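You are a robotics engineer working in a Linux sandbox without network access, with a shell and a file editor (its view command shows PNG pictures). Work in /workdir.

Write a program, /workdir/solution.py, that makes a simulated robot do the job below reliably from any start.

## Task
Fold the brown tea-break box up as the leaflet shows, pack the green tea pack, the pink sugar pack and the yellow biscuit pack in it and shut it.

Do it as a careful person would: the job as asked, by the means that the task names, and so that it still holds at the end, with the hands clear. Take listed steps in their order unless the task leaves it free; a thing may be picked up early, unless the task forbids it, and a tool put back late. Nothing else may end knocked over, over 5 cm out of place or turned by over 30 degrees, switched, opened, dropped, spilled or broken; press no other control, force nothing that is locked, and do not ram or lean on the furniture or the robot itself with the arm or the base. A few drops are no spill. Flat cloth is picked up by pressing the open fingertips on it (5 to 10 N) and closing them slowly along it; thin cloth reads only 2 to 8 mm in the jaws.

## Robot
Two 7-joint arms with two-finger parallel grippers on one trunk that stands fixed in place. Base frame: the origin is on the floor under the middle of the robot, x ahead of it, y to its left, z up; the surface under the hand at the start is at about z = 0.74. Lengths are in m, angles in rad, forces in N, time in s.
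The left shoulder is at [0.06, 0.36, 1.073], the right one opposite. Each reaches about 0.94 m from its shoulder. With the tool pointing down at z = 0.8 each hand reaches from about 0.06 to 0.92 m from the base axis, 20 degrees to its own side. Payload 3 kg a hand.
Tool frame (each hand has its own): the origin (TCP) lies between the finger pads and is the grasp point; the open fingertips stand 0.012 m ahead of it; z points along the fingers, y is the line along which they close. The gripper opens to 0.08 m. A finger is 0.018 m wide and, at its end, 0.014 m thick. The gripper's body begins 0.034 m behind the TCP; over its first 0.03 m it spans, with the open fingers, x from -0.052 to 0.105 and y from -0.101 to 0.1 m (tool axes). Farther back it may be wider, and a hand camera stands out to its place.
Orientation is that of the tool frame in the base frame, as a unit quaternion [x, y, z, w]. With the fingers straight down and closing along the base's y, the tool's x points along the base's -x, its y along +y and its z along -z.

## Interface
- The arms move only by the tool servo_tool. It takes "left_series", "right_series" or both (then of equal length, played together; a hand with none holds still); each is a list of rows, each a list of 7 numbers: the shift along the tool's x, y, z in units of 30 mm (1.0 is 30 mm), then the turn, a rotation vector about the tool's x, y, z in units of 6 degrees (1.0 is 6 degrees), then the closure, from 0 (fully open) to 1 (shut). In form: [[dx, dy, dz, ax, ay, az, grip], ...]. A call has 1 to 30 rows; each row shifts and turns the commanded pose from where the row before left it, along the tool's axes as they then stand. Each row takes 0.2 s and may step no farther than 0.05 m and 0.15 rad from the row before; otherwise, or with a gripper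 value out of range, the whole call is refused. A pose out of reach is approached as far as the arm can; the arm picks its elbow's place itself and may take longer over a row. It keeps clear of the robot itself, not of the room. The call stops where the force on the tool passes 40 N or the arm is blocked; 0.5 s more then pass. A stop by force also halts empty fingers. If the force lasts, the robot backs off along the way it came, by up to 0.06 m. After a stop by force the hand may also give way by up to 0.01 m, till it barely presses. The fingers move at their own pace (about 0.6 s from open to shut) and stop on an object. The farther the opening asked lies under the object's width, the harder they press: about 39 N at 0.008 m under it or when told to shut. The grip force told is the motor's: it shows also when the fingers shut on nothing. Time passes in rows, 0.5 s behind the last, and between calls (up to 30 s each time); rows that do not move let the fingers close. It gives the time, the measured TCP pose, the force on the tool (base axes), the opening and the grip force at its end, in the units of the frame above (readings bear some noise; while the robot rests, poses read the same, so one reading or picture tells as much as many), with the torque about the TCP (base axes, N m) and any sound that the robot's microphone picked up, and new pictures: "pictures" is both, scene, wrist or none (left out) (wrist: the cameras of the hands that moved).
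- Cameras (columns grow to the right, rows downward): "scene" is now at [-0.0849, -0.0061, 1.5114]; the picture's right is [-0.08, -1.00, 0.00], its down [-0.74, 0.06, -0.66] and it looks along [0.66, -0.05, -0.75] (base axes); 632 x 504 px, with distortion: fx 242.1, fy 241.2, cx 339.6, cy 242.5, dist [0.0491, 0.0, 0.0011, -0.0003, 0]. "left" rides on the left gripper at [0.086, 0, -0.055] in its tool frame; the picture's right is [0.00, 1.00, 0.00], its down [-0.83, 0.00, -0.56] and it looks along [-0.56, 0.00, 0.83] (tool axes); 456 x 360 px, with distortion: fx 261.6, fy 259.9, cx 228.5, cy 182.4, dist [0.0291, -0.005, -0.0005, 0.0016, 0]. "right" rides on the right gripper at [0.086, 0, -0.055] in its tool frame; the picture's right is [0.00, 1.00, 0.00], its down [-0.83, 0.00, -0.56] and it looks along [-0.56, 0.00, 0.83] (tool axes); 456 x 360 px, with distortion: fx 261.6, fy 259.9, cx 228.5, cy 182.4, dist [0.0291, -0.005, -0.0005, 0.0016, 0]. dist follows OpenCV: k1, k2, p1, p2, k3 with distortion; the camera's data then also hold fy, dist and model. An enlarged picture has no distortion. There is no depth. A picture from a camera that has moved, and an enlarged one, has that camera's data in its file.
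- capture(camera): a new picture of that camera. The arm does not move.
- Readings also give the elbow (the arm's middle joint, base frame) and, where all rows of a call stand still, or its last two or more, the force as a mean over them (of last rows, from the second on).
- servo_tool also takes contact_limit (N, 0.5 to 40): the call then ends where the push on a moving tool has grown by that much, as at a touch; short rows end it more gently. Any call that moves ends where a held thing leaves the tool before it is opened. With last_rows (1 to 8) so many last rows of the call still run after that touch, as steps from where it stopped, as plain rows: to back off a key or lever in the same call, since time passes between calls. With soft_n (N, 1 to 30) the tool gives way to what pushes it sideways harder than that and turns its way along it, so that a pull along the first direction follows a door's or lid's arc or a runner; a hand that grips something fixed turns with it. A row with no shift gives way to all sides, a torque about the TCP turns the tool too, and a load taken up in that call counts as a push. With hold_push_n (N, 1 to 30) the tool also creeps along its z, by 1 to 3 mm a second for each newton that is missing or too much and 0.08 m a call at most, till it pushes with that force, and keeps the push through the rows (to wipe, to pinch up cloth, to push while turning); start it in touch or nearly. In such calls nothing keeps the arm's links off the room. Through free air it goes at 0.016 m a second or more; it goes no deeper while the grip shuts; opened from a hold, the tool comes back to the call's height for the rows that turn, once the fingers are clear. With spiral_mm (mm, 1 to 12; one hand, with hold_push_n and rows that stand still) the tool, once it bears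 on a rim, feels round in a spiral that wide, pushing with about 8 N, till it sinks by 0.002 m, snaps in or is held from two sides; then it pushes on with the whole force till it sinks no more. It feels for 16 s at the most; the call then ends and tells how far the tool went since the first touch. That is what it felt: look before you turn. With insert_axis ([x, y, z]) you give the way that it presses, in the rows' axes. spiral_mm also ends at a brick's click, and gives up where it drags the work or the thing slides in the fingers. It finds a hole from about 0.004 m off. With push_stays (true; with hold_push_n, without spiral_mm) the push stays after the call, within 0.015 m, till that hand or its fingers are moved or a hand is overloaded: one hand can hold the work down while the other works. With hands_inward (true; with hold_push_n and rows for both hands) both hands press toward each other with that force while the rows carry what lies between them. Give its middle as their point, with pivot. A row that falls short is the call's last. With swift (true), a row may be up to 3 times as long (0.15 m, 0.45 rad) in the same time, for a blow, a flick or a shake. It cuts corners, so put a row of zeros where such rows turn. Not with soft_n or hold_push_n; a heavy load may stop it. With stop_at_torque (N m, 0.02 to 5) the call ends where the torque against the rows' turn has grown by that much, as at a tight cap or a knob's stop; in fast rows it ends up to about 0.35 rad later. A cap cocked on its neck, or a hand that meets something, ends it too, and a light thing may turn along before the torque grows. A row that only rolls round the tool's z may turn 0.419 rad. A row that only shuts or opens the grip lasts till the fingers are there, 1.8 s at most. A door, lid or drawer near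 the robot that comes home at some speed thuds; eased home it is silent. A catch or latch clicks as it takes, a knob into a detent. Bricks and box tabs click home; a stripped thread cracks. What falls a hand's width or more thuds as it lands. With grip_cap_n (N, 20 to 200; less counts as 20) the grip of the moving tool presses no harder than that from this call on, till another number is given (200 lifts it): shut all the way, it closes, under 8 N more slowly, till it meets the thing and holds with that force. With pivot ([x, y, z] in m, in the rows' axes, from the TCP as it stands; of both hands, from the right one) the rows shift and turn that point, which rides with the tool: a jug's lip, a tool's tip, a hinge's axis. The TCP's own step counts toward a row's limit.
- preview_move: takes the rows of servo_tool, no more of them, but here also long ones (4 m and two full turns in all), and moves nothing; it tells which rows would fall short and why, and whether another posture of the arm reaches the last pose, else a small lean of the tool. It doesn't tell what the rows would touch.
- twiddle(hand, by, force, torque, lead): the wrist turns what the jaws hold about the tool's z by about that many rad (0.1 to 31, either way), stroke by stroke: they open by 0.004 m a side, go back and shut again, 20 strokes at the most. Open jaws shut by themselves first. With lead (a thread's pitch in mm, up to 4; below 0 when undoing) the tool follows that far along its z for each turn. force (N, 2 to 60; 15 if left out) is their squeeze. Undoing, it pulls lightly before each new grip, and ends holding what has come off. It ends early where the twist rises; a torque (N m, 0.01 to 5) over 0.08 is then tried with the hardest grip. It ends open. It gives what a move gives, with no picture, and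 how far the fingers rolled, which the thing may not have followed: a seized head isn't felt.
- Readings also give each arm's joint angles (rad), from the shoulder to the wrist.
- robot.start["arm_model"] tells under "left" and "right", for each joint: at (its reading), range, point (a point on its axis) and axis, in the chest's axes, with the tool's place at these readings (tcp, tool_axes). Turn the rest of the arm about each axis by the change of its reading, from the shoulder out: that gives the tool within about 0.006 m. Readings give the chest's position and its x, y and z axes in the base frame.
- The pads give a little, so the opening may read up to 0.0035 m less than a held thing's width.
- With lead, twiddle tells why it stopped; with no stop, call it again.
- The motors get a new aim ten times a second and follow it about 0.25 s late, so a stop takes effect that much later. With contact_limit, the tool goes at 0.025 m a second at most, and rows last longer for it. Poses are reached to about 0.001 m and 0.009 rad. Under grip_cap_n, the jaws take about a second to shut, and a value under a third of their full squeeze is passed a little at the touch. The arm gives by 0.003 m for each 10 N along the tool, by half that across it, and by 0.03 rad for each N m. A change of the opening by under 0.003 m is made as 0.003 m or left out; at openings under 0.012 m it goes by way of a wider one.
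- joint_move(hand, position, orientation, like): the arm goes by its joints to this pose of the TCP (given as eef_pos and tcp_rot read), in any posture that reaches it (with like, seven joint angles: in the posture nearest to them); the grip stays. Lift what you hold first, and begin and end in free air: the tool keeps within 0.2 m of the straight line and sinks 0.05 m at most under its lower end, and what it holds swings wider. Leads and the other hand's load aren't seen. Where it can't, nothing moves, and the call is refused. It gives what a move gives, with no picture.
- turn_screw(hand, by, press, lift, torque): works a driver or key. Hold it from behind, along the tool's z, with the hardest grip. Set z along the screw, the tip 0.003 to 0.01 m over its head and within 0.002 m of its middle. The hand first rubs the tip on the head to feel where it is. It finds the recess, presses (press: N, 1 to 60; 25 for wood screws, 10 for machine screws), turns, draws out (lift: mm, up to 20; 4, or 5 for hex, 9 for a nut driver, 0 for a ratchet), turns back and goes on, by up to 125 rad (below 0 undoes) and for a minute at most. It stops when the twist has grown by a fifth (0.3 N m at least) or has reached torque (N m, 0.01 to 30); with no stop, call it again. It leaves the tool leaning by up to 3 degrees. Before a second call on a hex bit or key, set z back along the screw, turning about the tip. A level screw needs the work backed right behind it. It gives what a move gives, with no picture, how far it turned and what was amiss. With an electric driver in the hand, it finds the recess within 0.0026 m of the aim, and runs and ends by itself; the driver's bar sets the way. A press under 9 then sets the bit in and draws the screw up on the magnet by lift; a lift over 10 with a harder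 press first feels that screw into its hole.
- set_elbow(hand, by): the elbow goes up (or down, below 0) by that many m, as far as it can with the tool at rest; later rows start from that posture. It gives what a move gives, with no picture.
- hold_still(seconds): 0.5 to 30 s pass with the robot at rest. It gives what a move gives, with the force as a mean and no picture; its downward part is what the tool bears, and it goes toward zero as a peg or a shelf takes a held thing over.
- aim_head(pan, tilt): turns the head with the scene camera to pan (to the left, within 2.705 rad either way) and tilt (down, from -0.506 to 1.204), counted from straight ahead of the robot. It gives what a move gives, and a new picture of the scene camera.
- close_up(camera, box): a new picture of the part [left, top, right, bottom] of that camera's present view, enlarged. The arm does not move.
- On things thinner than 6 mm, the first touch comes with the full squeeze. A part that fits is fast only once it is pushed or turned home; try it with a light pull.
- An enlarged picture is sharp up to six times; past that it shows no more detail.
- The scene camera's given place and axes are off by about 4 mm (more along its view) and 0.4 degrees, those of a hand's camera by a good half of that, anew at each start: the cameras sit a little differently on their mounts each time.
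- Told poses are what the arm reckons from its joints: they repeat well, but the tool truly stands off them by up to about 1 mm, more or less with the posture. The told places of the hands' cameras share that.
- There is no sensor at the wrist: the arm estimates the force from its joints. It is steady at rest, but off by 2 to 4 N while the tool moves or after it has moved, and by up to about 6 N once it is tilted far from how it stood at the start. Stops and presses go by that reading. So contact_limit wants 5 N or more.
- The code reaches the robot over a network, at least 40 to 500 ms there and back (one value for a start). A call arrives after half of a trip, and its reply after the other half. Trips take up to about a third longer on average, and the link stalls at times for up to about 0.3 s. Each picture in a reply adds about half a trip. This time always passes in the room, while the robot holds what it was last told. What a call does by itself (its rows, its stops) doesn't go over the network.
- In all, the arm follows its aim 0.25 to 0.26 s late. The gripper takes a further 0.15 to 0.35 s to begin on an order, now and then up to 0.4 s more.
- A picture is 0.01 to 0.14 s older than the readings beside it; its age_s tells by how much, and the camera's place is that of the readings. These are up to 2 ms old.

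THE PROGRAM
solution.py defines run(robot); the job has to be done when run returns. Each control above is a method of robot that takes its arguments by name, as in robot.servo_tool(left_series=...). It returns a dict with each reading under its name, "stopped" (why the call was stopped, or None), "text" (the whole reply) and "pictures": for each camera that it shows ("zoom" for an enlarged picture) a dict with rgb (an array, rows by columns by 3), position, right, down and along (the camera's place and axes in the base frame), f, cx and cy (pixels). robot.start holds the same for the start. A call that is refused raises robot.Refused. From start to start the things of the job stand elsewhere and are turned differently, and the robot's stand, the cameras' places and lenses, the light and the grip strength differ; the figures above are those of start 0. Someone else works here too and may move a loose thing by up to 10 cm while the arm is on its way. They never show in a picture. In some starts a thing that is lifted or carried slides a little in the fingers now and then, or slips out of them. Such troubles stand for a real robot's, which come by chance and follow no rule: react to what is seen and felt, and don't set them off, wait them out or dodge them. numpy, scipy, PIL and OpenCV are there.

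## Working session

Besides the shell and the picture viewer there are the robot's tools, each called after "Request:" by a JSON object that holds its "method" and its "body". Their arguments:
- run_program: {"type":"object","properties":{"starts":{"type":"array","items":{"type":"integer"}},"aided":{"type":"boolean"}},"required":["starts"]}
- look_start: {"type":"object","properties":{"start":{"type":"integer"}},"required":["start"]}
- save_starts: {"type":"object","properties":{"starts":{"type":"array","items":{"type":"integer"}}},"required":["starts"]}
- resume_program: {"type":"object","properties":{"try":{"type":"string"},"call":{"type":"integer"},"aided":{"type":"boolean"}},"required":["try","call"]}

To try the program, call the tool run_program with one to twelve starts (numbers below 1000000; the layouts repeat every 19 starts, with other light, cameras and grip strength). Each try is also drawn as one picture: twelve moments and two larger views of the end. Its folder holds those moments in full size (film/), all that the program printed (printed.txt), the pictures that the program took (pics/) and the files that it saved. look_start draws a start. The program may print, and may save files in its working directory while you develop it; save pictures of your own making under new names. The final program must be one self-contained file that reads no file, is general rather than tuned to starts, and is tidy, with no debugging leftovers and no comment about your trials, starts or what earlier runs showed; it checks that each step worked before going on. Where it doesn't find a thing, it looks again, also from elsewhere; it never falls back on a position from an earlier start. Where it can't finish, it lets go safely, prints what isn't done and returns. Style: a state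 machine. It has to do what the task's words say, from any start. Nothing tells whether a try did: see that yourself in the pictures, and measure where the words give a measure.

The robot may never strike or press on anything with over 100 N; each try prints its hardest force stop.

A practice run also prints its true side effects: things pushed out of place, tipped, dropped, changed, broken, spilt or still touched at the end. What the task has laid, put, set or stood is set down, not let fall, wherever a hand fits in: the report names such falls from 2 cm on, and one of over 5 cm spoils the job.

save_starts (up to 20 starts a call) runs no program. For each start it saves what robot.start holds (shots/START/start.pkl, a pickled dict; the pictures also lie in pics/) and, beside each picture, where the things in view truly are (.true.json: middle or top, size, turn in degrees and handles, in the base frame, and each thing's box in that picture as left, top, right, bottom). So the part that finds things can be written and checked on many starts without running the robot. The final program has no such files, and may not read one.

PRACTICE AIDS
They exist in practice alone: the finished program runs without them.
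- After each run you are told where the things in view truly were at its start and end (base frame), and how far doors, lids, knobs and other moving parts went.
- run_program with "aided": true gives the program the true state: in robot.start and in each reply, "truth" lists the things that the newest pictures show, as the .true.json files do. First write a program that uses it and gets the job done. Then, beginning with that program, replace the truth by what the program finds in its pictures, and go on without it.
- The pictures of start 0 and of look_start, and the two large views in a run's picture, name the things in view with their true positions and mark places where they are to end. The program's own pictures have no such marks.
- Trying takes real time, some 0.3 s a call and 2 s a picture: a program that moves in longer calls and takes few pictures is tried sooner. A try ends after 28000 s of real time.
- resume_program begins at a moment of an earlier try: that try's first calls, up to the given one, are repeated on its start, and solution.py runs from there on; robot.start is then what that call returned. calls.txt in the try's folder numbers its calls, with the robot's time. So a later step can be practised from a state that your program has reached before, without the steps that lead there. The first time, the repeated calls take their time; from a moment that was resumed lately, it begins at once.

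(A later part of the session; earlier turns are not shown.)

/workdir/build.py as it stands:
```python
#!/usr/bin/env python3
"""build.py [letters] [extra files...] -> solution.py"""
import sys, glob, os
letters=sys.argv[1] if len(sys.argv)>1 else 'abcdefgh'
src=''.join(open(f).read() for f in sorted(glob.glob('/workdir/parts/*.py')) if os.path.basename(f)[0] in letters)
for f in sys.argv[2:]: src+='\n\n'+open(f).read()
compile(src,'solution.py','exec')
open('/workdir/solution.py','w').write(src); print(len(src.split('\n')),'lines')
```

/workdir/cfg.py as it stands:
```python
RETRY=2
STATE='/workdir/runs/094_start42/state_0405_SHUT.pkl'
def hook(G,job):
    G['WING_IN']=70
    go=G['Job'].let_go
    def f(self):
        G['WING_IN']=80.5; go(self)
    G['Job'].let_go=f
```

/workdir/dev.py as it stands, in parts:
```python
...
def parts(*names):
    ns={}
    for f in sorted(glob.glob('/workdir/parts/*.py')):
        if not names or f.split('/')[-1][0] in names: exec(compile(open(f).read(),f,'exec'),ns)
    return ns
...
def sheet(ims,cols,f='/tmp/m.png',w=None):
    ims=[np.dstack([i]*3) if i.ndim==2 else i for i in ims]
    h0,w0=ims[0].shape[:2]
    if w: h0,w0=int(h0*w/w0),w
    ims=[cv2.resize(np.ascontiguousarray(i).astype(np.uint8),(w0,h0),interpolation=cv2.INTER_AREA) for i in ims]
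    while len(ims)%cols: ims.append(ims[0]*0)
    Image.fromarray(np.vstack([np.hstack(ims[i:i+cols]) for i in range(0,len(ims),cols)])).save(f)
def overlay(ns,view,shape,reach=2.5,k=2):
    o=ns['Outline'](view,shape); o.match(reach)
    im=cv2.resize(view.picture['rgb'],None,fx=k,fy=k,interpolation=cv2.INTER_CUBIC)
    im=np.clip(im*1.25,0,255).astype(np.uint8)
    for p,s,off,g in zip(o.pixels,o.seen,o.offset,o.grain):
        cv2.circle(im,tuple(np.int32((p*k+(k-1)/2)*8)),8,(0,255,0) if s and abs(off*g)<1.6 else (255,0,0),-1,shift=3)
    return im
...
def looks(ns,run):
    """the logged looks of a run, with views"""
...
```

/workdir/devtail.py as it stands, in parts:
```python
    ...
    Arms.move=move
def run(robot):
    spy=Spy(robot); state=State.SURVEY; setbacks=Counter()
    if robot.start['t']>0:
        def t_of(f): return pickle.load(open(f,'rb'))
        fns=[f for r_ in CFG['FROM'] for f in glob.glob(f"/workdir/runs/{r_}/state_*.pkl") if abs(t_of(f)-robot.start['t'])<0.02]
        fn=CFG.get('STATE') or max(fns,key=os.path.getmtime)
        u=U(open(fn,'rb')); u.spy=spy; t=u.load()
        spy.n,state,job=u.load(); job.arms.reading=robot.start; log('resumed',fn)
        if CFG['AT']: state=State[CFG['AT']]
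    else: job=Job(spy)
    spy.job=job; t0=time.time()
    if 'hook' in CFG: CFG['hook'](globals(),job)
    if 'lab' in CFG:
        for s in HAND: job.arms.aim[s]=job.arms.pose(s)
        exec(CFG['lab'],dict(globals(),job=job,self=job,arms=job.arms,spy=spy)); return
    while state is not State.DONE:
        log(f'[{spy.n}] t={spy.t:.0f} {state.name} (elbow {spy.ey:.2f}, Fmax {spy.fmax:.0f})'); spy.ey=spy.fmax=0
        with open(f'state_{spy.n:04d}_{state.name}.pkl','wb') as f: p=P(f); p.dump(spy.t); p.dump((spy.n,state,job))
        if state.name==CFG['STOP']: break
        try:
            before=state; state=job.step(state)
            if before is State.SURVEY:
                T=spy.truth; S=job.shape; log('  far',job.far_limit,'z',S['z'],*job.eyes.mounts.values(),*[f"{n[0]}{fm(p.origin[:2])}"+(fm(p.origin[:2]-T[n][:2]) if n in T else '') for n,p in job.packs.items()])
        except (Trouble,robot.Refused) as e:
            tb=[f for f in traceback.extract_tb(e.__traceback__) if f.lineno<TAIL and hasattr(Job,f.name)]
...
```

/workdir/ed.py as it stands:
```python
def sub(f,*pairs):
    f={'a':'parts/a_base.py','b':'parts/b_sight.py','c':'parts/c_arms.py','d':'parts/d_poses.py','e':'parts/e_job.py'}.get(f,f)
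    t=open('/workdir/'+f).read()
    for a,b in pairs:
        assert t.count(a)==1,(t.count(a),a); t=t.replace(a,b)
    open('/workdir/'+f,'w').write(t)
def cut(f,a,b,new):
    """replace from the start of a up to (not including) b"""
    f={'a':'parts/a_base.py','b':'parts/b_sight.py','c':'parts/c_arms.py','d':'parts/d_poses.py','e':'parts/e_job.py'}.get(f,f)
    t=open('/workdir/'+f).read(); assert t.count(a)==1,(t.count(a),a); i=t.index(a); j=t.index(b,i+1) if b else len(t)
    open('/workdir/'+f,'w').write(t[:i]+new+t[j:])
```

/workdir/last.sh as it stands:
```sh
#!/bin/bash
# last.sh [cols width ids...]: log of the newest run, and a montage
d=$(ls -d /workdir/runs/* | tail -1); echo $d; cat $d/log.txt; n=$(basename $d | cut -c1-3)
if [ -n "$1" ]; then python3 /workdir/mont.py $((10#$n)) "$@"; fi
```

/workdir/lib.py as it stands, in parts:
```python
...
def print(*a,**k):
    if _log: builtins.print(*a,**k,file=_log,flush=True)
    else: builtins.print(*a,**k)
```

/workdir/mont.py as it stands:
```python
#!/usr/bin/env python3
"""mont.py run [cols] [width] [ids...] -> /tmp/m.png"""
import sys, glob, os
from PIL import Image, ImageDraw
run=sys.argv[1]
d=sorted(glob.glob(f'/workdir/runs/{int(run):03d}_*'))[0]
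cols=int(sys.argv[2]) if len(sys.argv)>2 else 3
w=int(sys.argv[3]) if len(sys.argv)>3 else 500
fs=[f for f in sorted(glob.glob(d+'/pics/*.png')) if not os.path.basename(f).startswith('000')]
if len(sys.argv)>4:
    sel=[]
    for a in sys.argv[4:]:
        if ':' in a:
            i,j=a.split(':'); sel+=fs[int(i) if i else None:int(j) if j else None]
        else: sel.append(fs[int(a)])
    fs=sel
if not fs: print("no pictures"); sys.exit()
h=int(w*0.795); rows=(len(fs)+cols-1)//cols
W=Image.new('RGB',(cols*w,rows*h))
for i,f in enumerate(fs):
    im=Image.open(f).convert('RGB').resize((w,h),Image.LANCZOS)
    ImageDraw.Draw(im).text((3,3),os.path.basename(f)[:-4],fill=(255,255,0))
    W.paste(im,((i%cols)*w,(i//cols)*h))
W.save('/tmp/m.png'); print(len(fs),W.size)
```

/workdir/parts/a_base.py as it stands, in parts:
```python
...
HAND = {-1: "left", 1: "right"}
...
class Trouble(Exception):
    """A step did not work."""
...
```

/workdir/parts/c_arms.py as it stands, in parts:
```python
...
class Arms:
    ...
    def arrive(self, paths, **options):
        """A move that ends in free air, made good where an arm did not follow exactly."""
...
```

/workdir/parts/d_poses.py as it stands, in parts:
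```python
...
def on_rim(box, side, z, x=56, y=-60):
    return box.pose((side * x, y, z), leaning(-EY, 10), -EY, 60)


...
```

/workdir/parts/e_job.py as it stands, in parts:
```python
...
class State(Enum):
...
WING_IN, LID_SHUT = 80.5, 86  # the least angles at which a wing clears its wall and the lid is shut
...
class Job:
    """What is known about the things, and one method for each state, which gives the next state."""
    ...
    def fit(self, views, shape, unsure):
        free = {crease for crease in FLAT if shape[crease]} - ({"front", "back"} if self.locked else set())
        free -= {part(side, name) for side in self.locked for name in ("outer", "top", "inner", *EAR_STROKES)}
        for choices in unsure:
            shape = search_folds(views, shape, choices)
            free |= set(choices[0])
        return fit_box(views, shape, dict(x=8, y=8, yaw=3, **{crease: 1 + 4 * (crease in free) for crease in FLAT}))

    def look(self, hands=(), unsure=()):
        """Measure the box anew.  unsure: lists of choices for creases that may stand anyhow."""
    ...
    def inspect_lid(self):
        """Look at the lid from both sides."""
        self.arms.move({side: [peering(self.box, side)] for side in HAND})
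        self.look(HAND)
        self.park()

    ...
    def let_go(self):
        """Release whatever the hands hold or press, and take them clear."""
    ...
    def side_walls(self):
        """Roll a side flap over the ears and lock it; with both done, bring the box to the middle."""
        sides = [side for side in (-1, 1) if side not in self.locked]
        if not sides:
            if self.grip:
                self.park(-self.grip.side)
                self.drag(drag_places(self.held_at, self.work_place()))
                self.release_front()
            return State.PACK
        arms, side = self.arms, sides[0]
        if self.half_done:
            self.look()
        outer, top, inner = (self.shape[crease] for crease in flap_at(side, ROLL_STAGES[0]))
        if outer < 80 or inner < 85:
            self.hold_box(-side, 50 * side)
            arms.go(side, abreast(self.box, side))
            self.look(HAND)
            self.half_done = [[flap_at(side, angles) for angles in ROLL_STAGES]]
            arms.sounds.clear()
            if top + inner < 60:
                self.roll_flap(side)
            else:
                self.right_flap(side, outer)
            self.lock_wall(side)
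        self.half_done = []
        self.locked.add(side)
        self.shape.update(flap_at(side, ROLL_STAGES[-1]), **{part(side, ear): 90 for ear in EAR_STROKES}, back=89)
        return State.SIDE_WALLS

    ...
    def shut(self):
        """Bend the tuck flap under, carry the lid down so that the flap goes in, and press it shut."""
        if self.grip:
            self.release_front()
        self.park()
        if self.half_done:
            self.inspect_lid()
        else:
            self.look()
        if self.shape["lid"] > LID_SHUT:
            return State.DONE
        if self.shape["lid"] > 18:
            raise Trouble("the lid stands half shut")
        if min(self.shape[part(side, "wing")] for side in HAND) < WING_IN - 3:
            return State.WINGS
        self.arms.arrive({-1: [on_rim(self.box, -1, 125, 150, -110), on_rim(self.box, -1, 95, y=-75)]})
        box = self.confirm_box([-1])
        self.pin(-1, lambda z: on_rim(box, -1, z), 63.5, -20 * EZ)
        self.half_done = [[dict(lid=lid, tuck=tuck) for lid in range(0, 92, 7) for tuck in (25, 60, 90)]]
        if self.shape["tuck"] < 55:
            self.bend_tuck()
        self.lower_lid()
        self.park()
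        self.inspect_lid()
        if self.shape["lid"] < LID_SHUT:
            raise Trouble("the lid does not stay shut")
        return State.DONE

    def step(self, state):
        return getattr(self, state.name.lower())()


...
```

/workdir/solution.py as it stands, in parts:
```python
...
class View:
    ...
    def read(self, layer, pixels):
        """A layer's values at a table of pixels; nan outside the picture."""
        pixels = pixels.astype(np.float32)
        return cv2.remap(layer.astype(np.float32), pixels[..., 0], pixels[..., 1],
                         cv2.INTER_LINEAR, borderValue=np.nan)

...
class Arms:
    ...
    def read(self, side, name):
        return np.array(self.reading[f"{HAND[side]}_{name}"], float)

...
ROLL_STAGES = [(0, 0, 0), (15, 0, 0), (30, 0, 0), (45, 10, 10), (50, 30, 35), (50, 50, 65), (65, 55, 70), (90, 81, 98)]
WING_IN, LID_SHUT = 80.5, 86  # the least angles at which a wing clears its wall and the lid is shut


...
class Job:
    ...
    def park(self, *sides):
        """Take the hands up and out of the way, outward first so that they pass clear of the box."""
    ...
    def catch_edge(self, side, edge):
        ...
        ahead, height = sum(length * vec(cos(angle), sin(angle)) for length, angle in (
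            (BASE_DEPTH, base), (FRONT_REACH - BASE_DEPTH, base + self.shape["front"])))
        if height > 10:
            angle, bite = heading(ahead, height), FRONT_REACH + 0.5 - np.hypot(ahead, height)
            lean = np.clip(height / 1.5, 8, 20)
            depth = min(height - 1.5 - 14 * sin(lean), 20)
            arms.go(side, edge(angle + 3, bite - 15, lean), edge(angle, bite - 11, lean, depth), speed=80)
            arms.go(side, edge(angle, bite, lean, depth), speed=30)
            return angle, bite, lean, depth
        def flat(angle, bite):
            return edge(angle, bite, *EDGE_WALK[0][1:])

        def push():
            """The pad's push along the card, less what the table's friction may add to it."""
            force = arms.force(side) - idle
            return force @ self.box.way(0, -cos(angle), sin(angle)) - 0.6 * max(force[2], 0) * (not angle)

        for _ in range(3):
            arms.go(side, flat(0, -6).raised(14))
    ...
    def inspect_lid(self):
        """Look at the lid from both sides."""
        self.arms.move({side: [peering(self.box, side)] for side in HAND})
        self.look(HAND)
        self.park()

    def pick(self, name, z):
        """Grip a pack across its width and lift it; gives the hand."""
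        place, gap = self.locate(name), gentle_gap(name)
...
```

Request:
{"method": "resume_program", "body": {"try": "094_start42", "call": 405, "aided": true}}

```text
start 42: the program ran to its end; ended at 836 s after 85 calls; force stops 3, the hardest at 48 N; side effects: tea mailer flap is still touched; tea mailer lid is still touched; picture: runs/096_start42/film.png
truly, at the start (base frame, m): brown tea-break box middle [0.442, -0.062, 0.741], turned -64.0 degrees; green tea pack middle [0.605, 0.24, 0.749], turned 82.0 degrees; brown tea-break box inside top [0.446, -0.061, 0.743], turned -64.0 degrees; pink sugar pack middle [0.526, -0.414, 0.748], turned 31.0 degrees; yellow biscuit pack middle [0.403, -0.355, 0.749], turned -42.0 degrees; brown tea-break box left back ear middle [0.468, 0.09, 0.741], turned to 0.0 degrees (shut 90.0, open 0.0); brown tea-break box back wall middle [0.524, -0.023, 0.741], turned to -0.0 degrees (shut 90.0, open 0.0); brown tea-break box left outer wall middle [0.384, 0.059, 0.741], turned to -0.0 degrees (shut 90.0, open 0.0); brown tea-break box left lid wing middle [0.554, 0.12, 0.741], turned to 0.0 degrees (shut 90.0, open 0.0); brown tea-break box right inner wall middle [0.531, -0.246, 0.741], turned to 0.0 degrees (shut 90.0, open 0.0); brown tea-break box left wall top middle [0.369, 0.091, 0.741], turned to 0.0 degrees (shut 90.0, open 0.0); brown tea-break box lid middle [0.604, 0.015, 0.741], turned to -0.0 degrees (shut 90.0, open 0.0); brown tea-break box left inner wall middle [0.354, 0.122, 0.741], turned to 0.0 degrees (shut 90.0, open 0.0); brown tea-break box right wall top middle [0.516, -0.216, 0.741], turned to 0.0 degrees (shut 90.0, open 0.0); brown tea-break box left front ear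 middle [0.307, 0.013, 0.741], turned to -0.0 degrees (shut 90.0, open 0.0); brown tea-break box front wall middle [0.361, -0.102, 0.741], turned to 0.0 degrees (shut 90.0, open 0.0)
truly, at the end (base frame, m): brown tea-break box middle [0.466, -0.002, 0.742], turned -93.0 degrees; green tea pack middle [0.47, -0.05, 0.752], turned 177.0 degrees; brown tea-break box inside top [0.47, -0.002, 0.743], turned -93.0 degrees; pink sugar pack middle [0.473, 0.062, 0.751], turned -3.0 degrees; yellow biscuit pack middle [0.478, 0.01, 0.752], turned -3.0 degrees; brown tea-break box tuck flap middle [0.469, -0.002, 0.888], turned to 128.8 degrees (shut 90.0, open 0.0); brown tea-break box lid middle [0.504, -0.004, 0.858], turned to 19.2 degrees (shut 90.0, open 0.0); brown tea-break box right lid wing middle [0.477, -0.098, 0.851], turned to 80.6 degrees (shut 90.0, open 0.0); brown tea-break box right wall top middle [0.461, -0.102, 0.805], turned to 84.1 degrees (shut 90.0, open 0.0); brown tea-break box back wall middle [0.524, -0.005, 0.773], turned to 91.2 degrees (shut 90.0, open 0.0); brown tea-break box right inner wall middle [0.461, -0.098, 0.774], turned to 95.2 degrees (shut 90.0, open 0.0); brown tea-break box right outer wall middle [0.461, -0.105, 0.773], turned to 89.6 degrees (shut 90.0, open 0.0); brown tea-break box left lid wing middle [0.488, 0.095, 0.851], turned to 76.0 degrees (shut 90.0, open 0.0); brown tea-break box front wall middle [0.408, 0.001, 0.773], turned to 90.6 degrees (shut 90.0, open 0.0); brown tea-break box left wall top middle [0.472, 0.098, 0.804], turned to 94.9 degrees (shut 90.0, open 0.0); brown tea-break box left inner wall middle [0.471, 0.095, 0.773], turned to 85.4 degrees (shut 90.0, open 0.0)
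truly, parts that move: brown tea-break box left back ear turns from 90 (shut) to 0 (open) degrees: 0 at the start, 0 to 89.6 on the way, 89.5 at the end; brown tea-break box back wall turns from 90 (shut) to 0 (open) degrees: -0 at the start, -0 to 91.2 on the way, 91.2 at the end; brown tea-break box left outer wall turns from 90 (shut) to 0 (open) degrees: -0 at the start, -0 to 90.1 on the way, 89.6 at the end; brown tea-break box left lid wing turns from 90 (shut) to 0 (open) degrees: 0 at the start, 0 to 77.7 on the way, 76 at the end; brown tea-break box right inner wall turns from 90 (shut) to 0 (open) degrees: 0 at the start, 0 to 95.2 on the way, 95.2 at the end; brown tea-break box left wall top turns from 90 (shut) to 0 (open) degrees: 0 at the start, 0 to 95 on the way, 94.9 at the end; brown tea-break box lid turns from 90 (shut) to 0 (open) degrees: -0 at the start, -26.1 to 20.4 on the way, 19.2 at the end; brown tea-break box left inner wall turns from 90 (shut) to 0 (open) degrees: 0 at the start, 0 to 94.5 on the way, 85.4 at the end
```

```bash
cd /workdir; ./last.sh | cut -c1-170
```

```text
/workdir/runs/096_start42
resumed /workdir/runs/094_start42/state_0405_SHUT.pkl
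[405] t=691 SHUT (elbow 0.00, Fmax 0)
  [411] look 1512/1600 d1.0,0.3,0.1 (530,0,-90) err(-0.1,-0.7,-0.0) F=90/90 B=92 L=-3 K=24 lw=78/78 rw=82/81 p(-62,1,11)/0/0 y(-15,8,12)/0/0 g(45,5,12)/0/0
  [414] look 1468/1584 d0.7,0.3,0.1 (530,0,-90) err(-0.4,-0.6,0.0) F=90/90 B=92/90 L=-4/-1 K=24/22 lw=78/78 rw=82 p(-62,2,11)/-0/0 y(-15,9,12)/-0/0 g(45,6,12)/-0/0
   [427] stopped stopped in row 13 (right hand): the force on the tool passed its limit at 44 N (the readings are from after th
  [427] TROUBLE Stopped stopped in row 13 (right hand): the force on the tool passed its limit at 44 N (the readings are from after the stop); the commanded pose is now t
    truth F=90 B=91 L=19 K=131 lO=90 lT=95 lI=85 lBe=90 lFe=90 lw=77 rO=90 rT=84 rI=95 rFe=90 rw=81 (509,1,-92,0)
[436] t=749 SHUT (elbow -0.35, Fmax 21)
  [440] look 1540/4036 d0.6,0.2,0.2 (520,1,-92) err(12.1,-0.2,-0.2) F=88/91 B=91/91 L=17/5 K=35/61 lw=80/77 rw=81/81 p(-63,-16,11)/0/0 y(-14,-10,12)/0/0 g(46,-19,12)/0/0
  [443] look 3636/4280 d0.2,0.2,0.1 (508,1,-92) err(0.3,0.1,-0.5) F=92/91 B=93 K=61/61 lw=78/77 rw=81/81 p(-63,-16,11)/0/0 y(-14,-10,12)/0/0 g(46,-19,12)/0/0
  [449] look 1456/1624 d0.7,0.4,0.2 (508,1,-92) err(0.1,-0.2,-0.4) F=91/90 B=93/91 L=15/5 K=90/61 lw=78/77 rw=85/81 p(-62,3,11)/0/0 y(-13,11,12)/0/0 g(47,5,12)/0/0
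   [457] stopped stopped in row 12 (right hand): the force on the tool passed its limit at 42 N (the readings are from after th
  [457] TROUBLE Stopped stopped in row 12 (right hand): the force on the tool passed its limit at 42 N (the readings are from after the stop); the commanded pose is now t
    truth F=90 B=91 L=20 K=131 lO=90 lT=95 lI=85 lBe=90 lFe=90 lw=77 rO=90 rT=84 rI=95 rFe=90 rw=81 (487,2,-94,0)
[466] t=799 SHUT (elbow -0.35, Fmax 21)
  [470] look 1616/3740 d0.7,0.2,0.2 (501,-4,-93) err(15.0,0.2,-0.6) F=92/91 B=94/90 L=11/5 K=25/74 lw=79/77 rw=80/81 p(-57,-17,11)/-0/0 y(-7,-11,12)/1/0 g(54,-16,12)/1/0
  [473] look 3624/4248 d0.2,0.2,0.1 (487,-3,-93) err(1.0,0.7,-0.6) F=93/91 B=92 L=3 K=42/74 lw=78/77 rw=81/81 p(-57,-17,11)/-0/0 y(-7,-11,12)/1/0 g(54,-16,12)/1/0
  [479] look 1648/1700 d0.7,0.3,0.1 (486,-4,-93) err(0.4,0.0,-0.7) F=91/90 B=92/90 L=1/5 K=75/74 lw=78/77 rw=81 p(-62,3,11)/-0/0 y(-12,9,12)/1/0 g(49,5,12)/1/0
   [487] stopped stopped in row 12 (right hand): the force on the tool passed its limit at 48 N (the readings are from after th
  [487] TROUBLE Stopped stopped in row 12 (right hand): the force on the tool passed its limit at 48 N (the readings are from after the stop); the commanded pose is now t
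    truth F=91 B=91 L=19 K=129 lO=90 lT=95 lI=85 lBe=90 lFe=90 lw=76 rO=90 rT=84 rI=95 rFe=90 rw=81 (466,-2,-93,0)
[490] t=836 END SHUT real 235 (elbow -0.35, Fmax 21)
```

```bash
cd /workdir; python3 - <<'E'
from ed import *
cut('e','''        if self.half_done:
            self.inspect_lid()''','''        self.arms.arrive({-1: [on_rim(self.box, -1, 125''','''        if self.half_done:
            self.inspect_lid()
            if self.shape["lid"] > LID_SHUT:
                return State.DONE
            if self.shape["lid"] > 20:
                raise Trouble("the lid stands half shut")
            self.half_done = []
            return State.WINGS
        self.look()
''')
cut('e','def run(robot):',None,'''def run(robot):
    job, state, visits, setbacks = Job(robot), State.SURVEY, Counter(), Counter()
    while state is not State.DONE and visits[state] < 20 and setbacks[state] <= 4:
        visits[state] += 1
        try:
            state = job.step(state)
        except (Trouble, robot.Refused) as trouble:
            print(f"Trying to {state.value}: {trouble}.")
            setbacks[state] += 0.5 if isinstance(trouble, (Moved, Slipped)) else 1
            let_go(job, robot)
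    if state is State.DONE:
        print("The box is folded, packed and shut.")
    else:
        let_go(job, robot)
        states = list(State)
        print("Not done:", "; ".join(left.value for left in states[states.index(state):-1]))
''')
sub('e',('def run(robot):','''def let_go(job, robot):
    """Free the hands; a move that is stopped on the way is taken up again."""
    for _ in range(3):
        with suppress(Trouble, robot.Refused):
            return job.let_go()


def run(robot):'''))
E
./build.py abcde devtail.py
```

```text
1927 lines
```

Request:
{"method": "resume_program", "body": {"try": "094_start42", "call": 405, "aided": true}}

```text
start 42: the program ran to its end; ended at 874 s after 99 calls; force stops 1, the hardest at 47 N; side effects: none; picture: runs/097_start42/film.png
truly, at the start (base frame, m): brown tea-break box middle [0.442, -0.062, 0.741], turned -64.0 degrees; green tea pack middle [0.605, 0.24, 0.749], turned 82.0 degrees; brown tea-break box inside top [0.446, -0.061, 0.743], turned -64.0 degrees; pink sugar pack middle [0.526, -0.414, 0.748], turned 31.0 degrees; yellow biscuit pack middle [0.403, -0.355, 0.749], turned -42.0 degrees; brown tea-break box left back ear middle [0.468, 0.09, 0.741], turned to 0.0 degrees (shut 90.0, open 0.0); brown tea-break box back wall middle [0.524, -0.023, 0.741], turned to -0.0 degrees (shut 90.0, open 0.0); brown tea-break box left outer wall middle [0.384, 0.059, 0.741], turned to -0.0 degrees (shut 90.0, open 0.0); brown tea-break box left lid wing middle [0.554, 0.12, 0.741], turned to 0.0 degrees (shut 90.0, open 0.0); brown tea-break box right inner wall middle [0.531, -0.246, 0.741], turned to 0.0 degrees (shut 90.0, open 0.0); brown tea-break box left wall top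 middle [0.369, 0.091, 0.741], turned to 0.0 degrees (shut 90.0, open 0.0); brown tea-break box lid middle [0.604, 0.015, 0.741], turned to -0.0 degrees (shut 90.0, open 0.0); brown tea-break box left inner wall middle [0.354, 0.122, 0.741], turned to 0.0 degrees (shut 90.0, open 0.0); brown tea-break box right wall top middle [0.516, -0.216, 0.741], turned to 0.0 degrees (shut 90.0, open 0.0); brown tea-break box left front ear middle [0.307, 0.013, 0.741], turned to -0.0 degrees (shut 90.0, open 0.0); brown tea-break box front wall middle [0.361, -0.102, 0.741], turned to 0.0 degrees (shut 90.0, open 0.0)
truly, at the end (base frame, m): brown tea-break box middle [0.533, -0.014, 0.741], turned -89.0 degrees; thumb nut middle [0.525, 0.47, 0.747], turned -90.0 degrees; cup sign middle [0.616, 0.465, 0.795], turned -90.0 degrees; thumb nut middle [0.525, 0.55, 0.747], turned -90.0 degrees; strainer middle [0.615, 0.565, 0.752], turned -90.0 degrees; drain funnel middle [0.715, 0.465, 0.778], turned -90.0 degrees; brown tea-break box right wall top middle [0.535, -0.114, 0.804], turned to 94.7 degrees (shut 90.0, open 0.0); brown tea-break box right outer wall middle [0.535, -0.117, 0.773], turned to 89.6 degrees (shut 90.0, open 0.0); drain bottle middle [0.715, 0.565, 0.8], turned -90.0 degrees; brown tea-break box right inner wall middle [0.535, -0.11, 0.773], turned to 85.5 degrees (shut 90.0, open 0.0); brown tea-break box right lid wing middle [0.536, -0.106, 0.779], turned to 88.1 degrees (shut 90.0, open 0.0); brown tea-break box left wall top middle [0.53, 0.087, 0.804], turned to 93.8 degrees (shut 90.0, open 0.0); brown tea-break box left outer wall middle [0.53, 0.09, 0.773], turned to 89.6 degrees (shut 90.0, open 0.0); brown tea-break box left inner wall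 middle [0.53, 0.083, 0.773], turned to 85.6 degrees (shut 90.0, open 0.0); brown tea-break box left lid wing middle [0.531, 0.079, 0.779], turned to 89.0 degrees (shut 90.0, open 0.0); brown tea-break box lid middle [0.533, -0.014, 0.802], turned to 91.1 degrees (shut 90.0, open 0.0)
truly, parts that move: brown tea-break box left back ear turns from 90 (shut) to 0 (open) degrees: 0 at the start, 0 to 89.7 on the way, 89.5 at the end; brown tea-break box back wall turns from 90 (shut) to 0 (open) degrees: -0 at the start, -0 to 91.2 on the way, 91.2 at the end; brown tea-break box left outer wall turns from 90 (shut) to 0 (open) degrees: -0 at the start, -0 to 90.2 on the way, 89.6 at the end; brown tea-break box left lid wing turns from 90 (shut) to 0 (open) degrees: 0 at the start, 0 to 142.8 on the way, 89 at the end; brown tea-break box right inner wall turns from 90 (shut) to 0 (open) degrees: 0 at the start, 0 to 95.2 on the way, 85.5 at the end; brown tea-break box left wall top turns from 90 (shut) to 0 (open) degrees: 0 at the start, 0 to 94.9 on the way, 93.8 at the end; brown tea-break box lid turns from 90 (shut) to 0 (open) degrees: -0 at the start, -26.3 to 91.1 on the way, 91.1 at the end; brown tea-break box left inner wall turns from 90 (shut) to 0 (open) degrees: 0 at the start, 0 to 94.5 on the way, 85.6 at the end
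```

```bash
cd /workdir; ./last.sh | cut -c1-150
```

```text
/workdir/runs/097_start42
resumed /workdir/runs/094_start42/state_0405_SHUT.pkl
[405] t=691 SHUT (elbow 0.00, Fmax 0)
  [411] look 1508/1604 d1.1,0.3,0.1 (530,0,-90) err(-0.0,-0.6,-0.1) F=90/90 B=92 L=-3 K=24 lw=78/78 rw=82/81 p(-62,1,11)/0/0 y(-15,8,12)/0/0 g(45,5,12
  [414] look 1436/1572 d0.7,0.3,0.1 (530,0,-90) err(-0.5,-0.5,-0.0) F=89/90 B=92/90 L=-4/-1 K=24/22 lw=78/78 rw=82 p(-62,2,11)/0/0 y(-15,9,12)/0/0 g(4
   [427] stopped stopped in row 13 (right hand): the force on the tool passed its limit at 47 N (the readings are from after th
  [427] TROUBLE Stopped stopped in row 13 (right hand): the force on the tool passed its limit at 47 N (the readings are from after the stop); the com
    truth F=90 B=91 L=18 K=130 lO=90 lT=95 lI=85 lBe=90 lFe=90 lw=77 rO=90 rT=84 rI=95 rFe=90 rw=81 (507,2,-92,0)
[436] t=750 SHUT (elbow -0.35, Fmax 20)
  [440] look 1764/4080 d0.6,0.2,0.2 (520,1,-92) err(13.9,0.2,-0.5) F=90/90 B=93/91 L=8/5 K=89/61 lw=77/77 rw=80/81 p(-63,-18,11)/0/0 y(-15,-12,12)/0/0
  [443] look 3672/4152 d0.2,0.2,0.1 (507,2,-93) err(0.8,0.8,-0.5) F=92/90 B=93 K=61/61 lw=79/77 rw=81/81 p(-63,-18,11)/1/0 y(-15,-12,12)/1/0 g(45,-21,
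[446] t=766 WINGS (elbow -0.35, Fmax 3)
  [447] look 1852/1908 d1.0,0.3,0.1 (508,1,-92) err(1.7,0.1,-0.4) F=92/90 B=93 K=61 lw=78/77 rw=81/81 p(-61,2,11)/0/0 y(-14,11,12)/0/0 g(47,3,12)/-1/0
  [450] look 1160/1348 d0.3,0.2,0.2 (507,1,-92) err(0.3,-0.0,-0.3) b=7/7 F=92/90 B=92/83 L=-8/1 K=59/61 lw=81 rw=81/81 p(-62,4,19)/0/7 y(-13,13,18)/0/
  [461] look 1368/1492 d0.2,0.2,0.1 (530,0,-91) err(-0.2,0.3,-0.5) F=90/90 B=93/90 L=-3/4 K=50 lw=78 rw=81/81 p(-63,3,11)/1/0 y(-14,12,12)/2/0 g(46,5,
  [470] look 1424/1584 d0.2,0.2,0.2 (530,-0,-91) err(-0.7,-0.2,-0.7) F=90/90 B=93/89 L=-2/4 K=62 lw=81 rw=81/81 p(-62,4,11)/1/0 y(-14,12,12)/1/0 g(46,
[470] t=804 WINGS (elbow -0.25, Fmax 13)
[470] t=804 SHUT (elbow 0.00, Fmax 0)
  [476] look 1808/1896 d1.0,0.3,0.1 (539,-12,-88) err(0.8,-0.5,0.2) F=90/90 B=93 K=62 lw=81/80 rw=82/81 p(-50,8,11)/-0/0 y(-2,19,12)/1/0 g(58,14,12)/-
  [479] look 1580/1704 d0.7,0.3,0.1 (538,-13,-88) err(0.3,-0.5,0.1) F=90/90 B=93/89 L=-2/4 K=62/61 lw=81/80 rw=82 p(-62,3,11)/-0/0 y(-14,11,12)/1/0 g(
   [489] stopped stopped in row 3 (right hand): the held thing left the tool; the commanded pose is now the measured one
  [501] look 4664/5228 d0.2,0.2,0.1 (533,-13,-89) err(-0.1,0.6,0.2) F=90/89 B=92/91 L=87/91 K=91/88 lw=89/89 rw=89/88 p(-62,-1,11)/-0/0 y(-12,6,12)/1/
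[504] t=874 END DONE real 278 (elbow -0.35, Fmax 23)
```

```bash
cd /workdir; cat > t.py <<'E'
from dev import *
from multiprocessing import Pool
ns=parts()
def one(run):
    L=looks(ns,run)[-1]
    if 'lid' not in L['truth'] or L['truth']['lid']<80: return run,None
    job=ns['Job'].__new__(ns['Job']); job.locked={-1,1}
    views=L['views'](); out=[]
    for lids in (range(0,92,7),[91]):
        prior=dict(L['prior'],lid=-3,tuck=24)
        f=job.fit(views,prior,[[dict(lid=l,tuck=t) for l in lids for t in ((25,60,90) if len(lids)>1 else [90])]])
        out+=[round(f.shape['lid'],1),round(f.shape['tuck']),round(f.doubt['lid'],1),'%d/%d'%tuple(sum(f.support.values()))]
    return run,round(L['fit']['lid'],1),out
runs=[d[5:] for d in sorted(glob.glob('runs/094_*'))]+['097']
with Pool(4) as p:
    for r in p.map(one,runs): print(*r)
E
nproc; python3 t.py 2>&1 | tail -16
```

```text
2
                                                                     ~~~~^^^^^^^^^^^^^^^^^^^^^
FileNotFoundError: [Errno 2] No such file or directory: '/workdir/runs/094_start41/looks.pkl'
"""

The above exception was the direct cause of the following exception:

Traceback (most recent call last):
  File "/workdir/t.py", line 16, in <module>
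    for r in p.map(one,runs): print(*r)
             ~~~~~^^^^^^^^^^
FileNotFoundError: [Errno 2] No such file or directory: '/workdir/runs/094_start41/looks.pkl'
```

```bash
cd /workdir; sed -i "s/sorted(glob.glob('runs\/094_\*'))\]/sorted(glob.glob('runs\/094_*')) if d[-2:]!='41']/; s/Pool(4)/Pool(2)/" t.py; python3 t.py 2>&1 | tail -16; grep -n "^def fit_box" -A62 parts/b_sight.py
```

```text
094_start39 None
094_start40 None
094_start42 None
094_start43 None
094_start48 None
094_start49 None
094_start50 None
094_start51 None
094_start52 None
094_start54 None
094_start55 None
097 87.4 [np.float64(87.4), 91, np.float64(0.2), '4664/5228', np.float64(87.4), 91, np.float64(0.2), '4664/5228']
136:def fit_box(views, shape, spread, mount_spread=None, reaches=(14, 8, 4, 2.5)):
137-    """Fit the entries of a shape named in spread, and any cameras' mounts, to the views.
138-
139-    Gives the shape, the standard error of each entry and, for each panel, the length of its
140-    outline that was found where the model has it and the length that was looked for.
141-    """
142-    shape, mounts, mount_spread = dict(shape), views[0].mounts, mount_spread or {}
143-    slots = [(shape, key) for key in spread] + [(mounts[c], i) for c in mount_spread for i in range(6)]
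144-    sigma = np.concatenate([list(spread.values()), *mount_spread.values()])
145-    prior = vec(*(holder[key] for holder, key in slots))
146-    values, floor = prior.copy(), vec(*(0 if key in ("base", "back") else -np.inf for _, key in slots))
147-
148-    def misses(trial):
149-        for (holder, key), value in zip(slots, trial):
150-            holder[key] = value
151-        frames = panel_frames(shape)
152-        return np.concatenate([outline.misses(frames) for outline in outlines])
153-
154-    for reach in reaches:
155-        outlines = [Outline(view, shape) for view in views]
156-        for outline in outlines:
157-            outline.match(reach)
158-        miss = misses(values)
159-        slope = np.column_stack([(misses(values + 0.01 * e) - miss) / 0.01 for e in np.eye(len(slots))])
160-        step = np.zeros(len(slots))
161-        for scale in np.linspace(1.0, 0.3, 6) * reach:
162-            weight = np.maximum(1 - ((miss + slope @ step) / (scale + 0.8)) ** 2, 0) ** 2 / 1.5 ** 2
163-            normal = slope.T @ (slope * weight[:, None]) + np.diag(sigma ** -2.0)
164-            step = np.linalg.solve(normal, (prior - values) / sigma ** 2 - slope.T @ (weight * miss))
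165-        values = np.maximum(values + step, floor)
166-        miss = misses(values)
167-    sought = np.concatenate([outline.panel for outline in outlines])
168-    found = np.concatenate([outline.panel[outline.seen] for outline in outlines])[np.abs(miss) < 1.6]
169-    support = {name: 4 * vec((found == i).sum(), (sought == i).sum()) for i, name in enumerate(RIMS)}
170-    return Fit(shape, dict(zip(spread, np.sqrt(np.diag(np.linalg.inv(normal))))), support)
171-
172-
173-def search_box(view, shape, shift, swing, pivot=(0, 50, 0)):
174-    """The shape moved by up to shift, and turned by up to swing, to where the view shows it."""
175-    outline = Outline(view, shape)
176-    some = np.flatnonzero(outline.outer)[::3]
177-    if len(some) < 7:
178-        return shape
179-    points, outward = outline.points(panel_frames(shape))[some], outline.out[some] * 8 / outline.grain[some, None]
180-    centre, brown = place_of(shape).world(pivot), cv2.GaussianBlur(view.brown, (0, 0), 3)
181-    steps = np.arange(-shift, shift + 1, 10)
182-    shifts = vec(*((x, y, 0) for x, y in product(steps, steps)))
183-    best = (-np.inf, None, None)
184-    for angle in np.arange(-swing, swing + 1, 4):
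185-        pixels = view.project((points - centre) @ turn(EZ, angle).T + centre + shifts[:, None])[0]
186-        out = outward @ turn(EZ, angle)[:2, :2]
187-        fall = view.read(brown, pixels - out) - view.read(brown, pixels + out)
188-        score = np.clip(np.nan_to_num(fall), -0.3, 0.3).mean(axis=1)
189-        best = max(best, (score.max(), angle, tuple(shifts[score.argmax()])))
190-    _, angle, shift = best
191-    x, y, _ = turn(EZ, angle) @ (place_of(shape).origin - centre) + centre + shift
192-    return dict(shape, x=x, y=y, yaw=wrap(shape["yaw"] + angle))
193-
194-
195-def search_folds(views, shape, choices):
196-    """The shape with that choice of crease angles which the views bear out best."""
197-    return max(({**shape, **choice} for choice in choices),
198-               key=lambda trial: sum(Outline(view, trial).explained(5) for view in views))
```

```bash
cd /workdir; for d in runs/094_* runs/090_*; do echo -n "$(basename $d | cut -c1-3,10-) "; grep look $d/log.txt | tail -1 | grep -o "[0-9]*/[0-9]* d\| [BLK]=[0-9/-]*" | tr '\n' ' '; echo; done | paste - - ; cat > t.py <<'E'
from dev import *
ns=parts()
L=looks(ns,'097')[-1]; V=L['views']()
ims=[overlay(ns,v,L['fit']) for v in V]
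sheet(ims,3,w=620)
E
python3 t.py
```

```text
09439 4948/5288 d  B=92/91  L=88  K=84 	09440 4764/5064 d  B=92/91  L=88  K=92 
09441 	09442 1484/1528 d  B=92/90  L=1/5  K=44/90 
09443 4560/5308 d  B=91/91  L=88  K=83 	09448 4544/4796 d  B=92/91  L=88  K=91 
09449 4560/5252 d  B=92/91  L=88  K=91 	09450 4852/5184 d  B=92/91  L=88  K=91 
09451 4824/5108 d  B=92/91  L=88  K=92 	09452 4424/4892 d  B=91/91  L=88  K=85 
09454 4872/5144 d  B=92/91  L=87  K=92 	09455 4004/4604 d  B=92/91  L=88  K=90 
09019 4816/5144 d  B=92/91  L=88  K=84 	09020 4684/5256 d  B=92/91  L=87  K=93 
09022 4532/4952 d  B=92/91  L=88  K=92 	09025 4968/5296 d  B=92/91  L=88  K=92 
09026 4956/5308 d  B=92/91  L=88  K=84 	09027 4124/4836 d  B=92/91  L=88  K=84 
09028 4864/5284 d  B=91/91  L=88  K=84 	09030 4648/4992 d  B=92/91  L=88  K=92 
09031 4784/5160 d  B=91/91  L=88  K=91 	09033 780/896 d 
09034 4244/5016 d  B=92/91  L=88  K=89 	09037 4676/5340 d  B=92/91  L=87  K=91 
```

View /tmp/m.png

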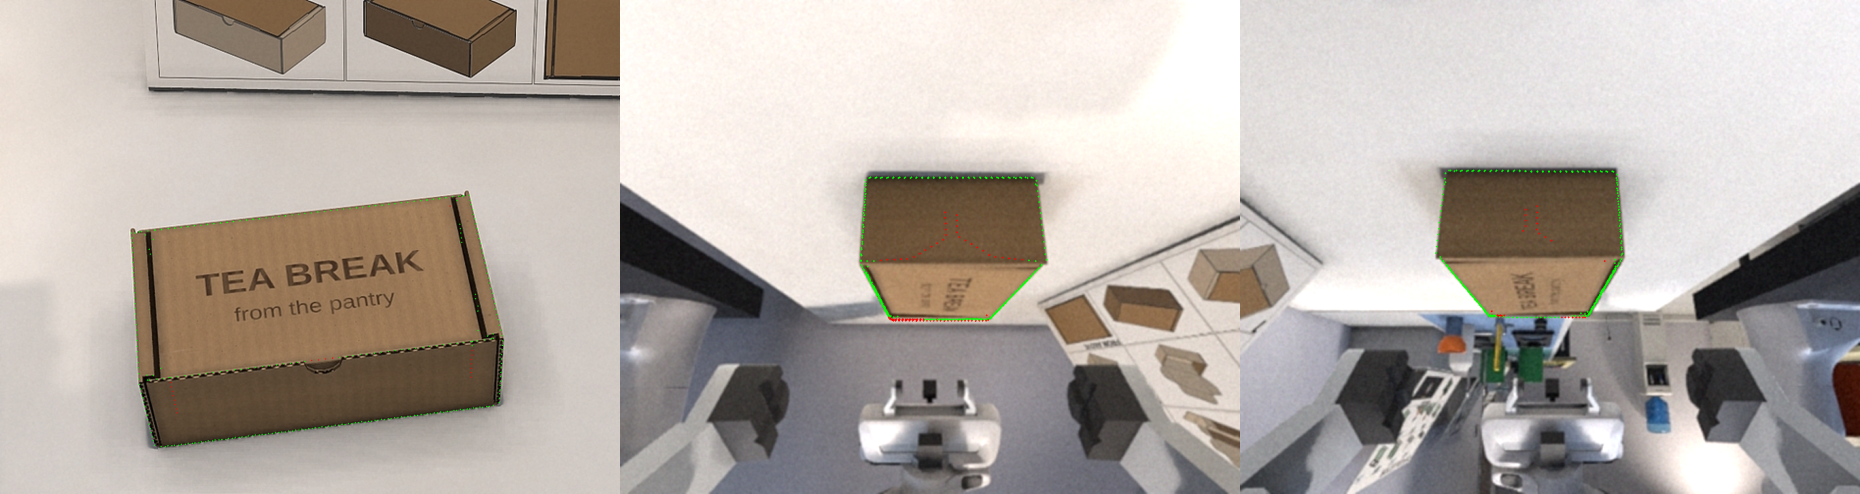

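```bash
cd /workdir; python3 - <<'E'
from ed import *
sub('e',("WING_IN, LID_SHUT = 80.5, 86  # the least angles at which a wing clears its wall and the lid is shut\n",
 "WING_IN = 80.5  # the least angle at which a wing slides in past its wall\n"),
("""        \"\"\"Look at the lid from both sides.\"\"\"
""","""        \"\"\"Look at the lid from both sides; tell whether it lies level, which it does only when tucked in.\"\"\"
"""),
("""        self.look(HAND)
        self.park()

    def pick""","""        self.look(HAND)
        self.park()
        return self.shape["back"] + self.shape["lid"] > 176.5

    def pick"""),
("""            self.inspect_lid()
            if self.shape["lid"] > LID_SHUT:
""","""            if self.inspect_lid():
"""),
("""        self.inspect_lid()
        if self.shape["lid"] < LID_SHUT:
""","""        if not self.inspect_lid():
"""),
("""            return angle, bite, lean, depth
        def flat""","""            return angle, bite, lean, depth

        def flat"""))
E
./build.py abcde; python3 -m pyflakes solution.py 2>&1 | head; awk 'length>120{print FILENAME":"FNR": "length}' parts/*.py; python3 - <<'E'
import re,ast
s=open('/workdir/solution.py').read(); t=ast.parse(s)
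names=set()
for n in ast.walk(t):
    if isinstance(n,(ast.FunctionDef,ast.ClassDef)): names.add(n.name)
    if isinstance(n,(ast.Import,ast.ImportFrom)): names|={a.asname or a.name for a in n.names}
for n in t.body:
    if isinstance(n,ast.Assign):
        names|={x.id for x in ast.walk(n) if isinstance(x,ast.Name) and isinstance(x.ctx,ast.Store)}
print([n for n in names if len(re.findall(r'\b'+n+r'\b',s))<2])
E
cat parts/a_base.py | sed -n 1,149p; sed -n 176,220p parts/a_base.py
```

```text
1801 lines
python3.13: No module named pyflakes
['side_walls', 'place_blank', 'back_wall', 'front_wall', 'clear_table', 'survey']
"""Fold a roll-end mailer box, pack three packs in it and shut it.

Lengths are in mm and angles in degrees; they are converted where the robot is called.
The box's own frame has its origin under the middle of the base, X to the right, Y toward the
lid and Z up.  A "side" is -1 for left and +1 for right, both for the box and for the hands.
"""
from collections import Counter, namedtuple
from contextlib import suppress
from enum import Enum
from functools import partial
from itertools import product

import cv2
import numpy as np
from scipy.optimize import least_squares
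from scipy.spatial.transform import Rotation

HAND = {-1: "left", 1: "right"}
TABLE_HEIGHT = 740.0


class Trouble(Exception):
    """A step did not work."""


# ------------------------------------------------------------------------------------ geometry

def vec(*values):
    return np.array(values, float)


EX, EY, EZ = np.eye(3)


def sin(degrees):
    return np.sin(np.radians(degrees))


def cos(degrees):
    return np.cos(np.radians(degrees))


def heading(x, y):
    return np.degrees(np.arctan2(y, x))


def wrap(degrees, middle=0.0, period=360.0):
    return (degrees - middle + period / 2) % period + middle - period / 2


def unit(v):
    return np.asarray(v, float) / np.linalg.norm(v)


def turn(axis, degrees):
    x, y, z = axis
    k = np.array([[0, -z, y], [z, 0, -x], [-y, x, 0]])
    return np.eye(3) + sin(degrees) * k + (1 - cos(degrees)) * k @ k


def turn_between(a, b):
    """The rotation vector (rad), in the axes of a, that leads from a to b."""
    return Rotation.from_matrix(a.T @ b).as_rotvec()


def tool_axes(fingers, camera):
    """The tool's axes with the fingers along one direction and the camera toward another."""
    z = unit(fingers)
    x = unit(camera - z * (camera @ z))
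    return np.column_stack([x, np.cross(z, x), z])


def leaning(toward, degrees):
    """The fingers' direction when the wrist leans toward a level direction."""
    return -toward * sin(degrees) - EZ * cos(degrees)


class Pose(namedtuple("Pose", "pos rot gap rows", defaults=(1,))):
    """A waypoint: the TCP, the tool's axes, the jaws' opening and the least number of rows."""

    def moved(self, shift):
        return self._replace(pos=self.pos + shift)

    def raised(self, height):
        return self.moved(EZ * height)

    def backed(self, distance):
        return self.moved(-self.rot[:, 2] * distance)

    def opened(self, gap, rows=4):
        return self._replace(gap=gap, rows=rows)

    def lasting(self, rows):
        return self._replace(rows=rows)

    def pushing(self, force):
        """The waypoint sunk into the work so that the arm's give presses with this force."""
        return self.moved(self.rot @ (vec(0.16, 0.16, 0.3) * (self.rot.T @ force)))


class Place:
    """A frame that lies on the table."""

    def __init__(self, x, y, yaw, z):
        self.origin, self.yaw, self.axes = vec(x, y, z), yaw, turn(EZ, yaw)

    def world(self, points):
        return np.asarray(points, float) @ self.axes.T + self.origin

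    def local(self, points):
        return (np.asarray(points, float) - self.origin) @ self.axes

    def way(self, x, y, z=0.0):
        return self.axes @ vec(x, y, z)

    def pose(self, point, fingers, camera, gap, spot=(0, 0, 12)):
        """The waypoint that puts a spot of the tool (by default between its tips) at a point."""
        rot = self.axes @ tool_axes(fingers, camera)
        return Pose(self.world(point) - rot @ vec(*spot), rot, gap)


# ------------------------------------------------------------------------------------ the things

CARD = 3.0
Panel = namedtuple("Panel", "parent hinge axis outline")
PACKS = {"pink": vec(105, 45, 17), "yellow": vec(90, 50, 18), "green": vec(100, 56, 18)}


def part(side, name):
    return f"{HAND[side]} {name}"


def blank_panels():
    """The blank as it lies flat: each panel with the hinge that joins it to its parent.

    Base and back wall have none: either may rise from the table about the crease between them.
    """
    def across(half):
        return half + [(-x, y) for x, y in reversed(half)]

    def along(half):
        return half + [(x, -y) for x, y in reversed(half)]

    panels = {
        "base": Panel(None, (0, 59), -EX, across([(103.3, -59), (103.3, 59)])),
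        "front": Panel("base", (0, -59), -EX, across([(100.5, -121.4), (100.5, -59)])),
        "back": Panel(None, (0, 59), EX, across([(100.5, 59), (100.5, 122)])),
        "lid": Panel("back", (0, 122), EX, across([(92, 122), (92, 236.5)])),
        "tuck": Panel("lid", (0, 236.5), EX,
        rot, shift = frames.get(panel.parent, table)
        fold, hinge = turn(panel.axis, shape[name]), vec(*panel.hinge, CARD / 2)
        frames[name] = (rot @ fold, shift + rot @ (hinge - fold @ hinge))
    return frames


def panel_outlines(shape):
    return [np.column_stack([PANELS[name].outline, np.zeros(len(PANELS[name].outline))]) @ rot.T + shift
            for name, (rot, shift) in panel_frames(shape).items()]


def place_of(shape):
    return Place(shape["x"], shape["y"], shape["yaw"], shape["z"])


def rim_points(name, step=4.0):
    """Points along a panel's outline, the outward normal at each, and whether the card is cut there."""
    corners = np.array(PANELS[name].outline, float)
    points, normals = [], []
    for a, b in zip(corners, np.roll(corners, -1, axis=0)):
        count = max(1, int(np.linalg.norm(b - a) / step))
        normal = unit([b[1] - a[1], a[0] - b[0], 0])
        normal *= np.sign(normal[:2] @ (a - corners.mean(axis=0)))
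        points += [(*(a + (b - a) * (i + 0.5) / count), 0) for i in range(count)]
        normals += [normal] * count
    creases = [panel for key, panel in PANELS.items() if name in (key, panel.parent)]
    cut = np.all([abs((vec(*points) - (*p.hinge, 0)) @ np.cross(EZ, p.axis)) > 0.5 for p in creases], axis=0)
    return np.array(points), np.array(normals), cut


def behind_card(frames, eye, points):
    """Whether a panel is in the line of sight to each of the points."""
    hidden = np.zeros(len(points), bool)
    for name, (rot, shift) in frames.items():
        start, ends = (eye - shift) @ rot - EZ * CARD / 2, (points - shift) @ rot - EZ * CARD / 2
        through = (start[2] * ends[:, 2] < 0) & (abs(ends[:, 2]) > CARD)
        spots = start + (ends[through] - start) * start[2] / (start[2] - ends[through, 2:])
        rim, normals, _ = RIMS[name]
        hidden[through] |= (spots @ normals.T - (rim * normals).sum(axis=1) < 1.5).all(axis=1)
    return hidden


RIMS = {name: rim_points(name) for name in PANELS}
```

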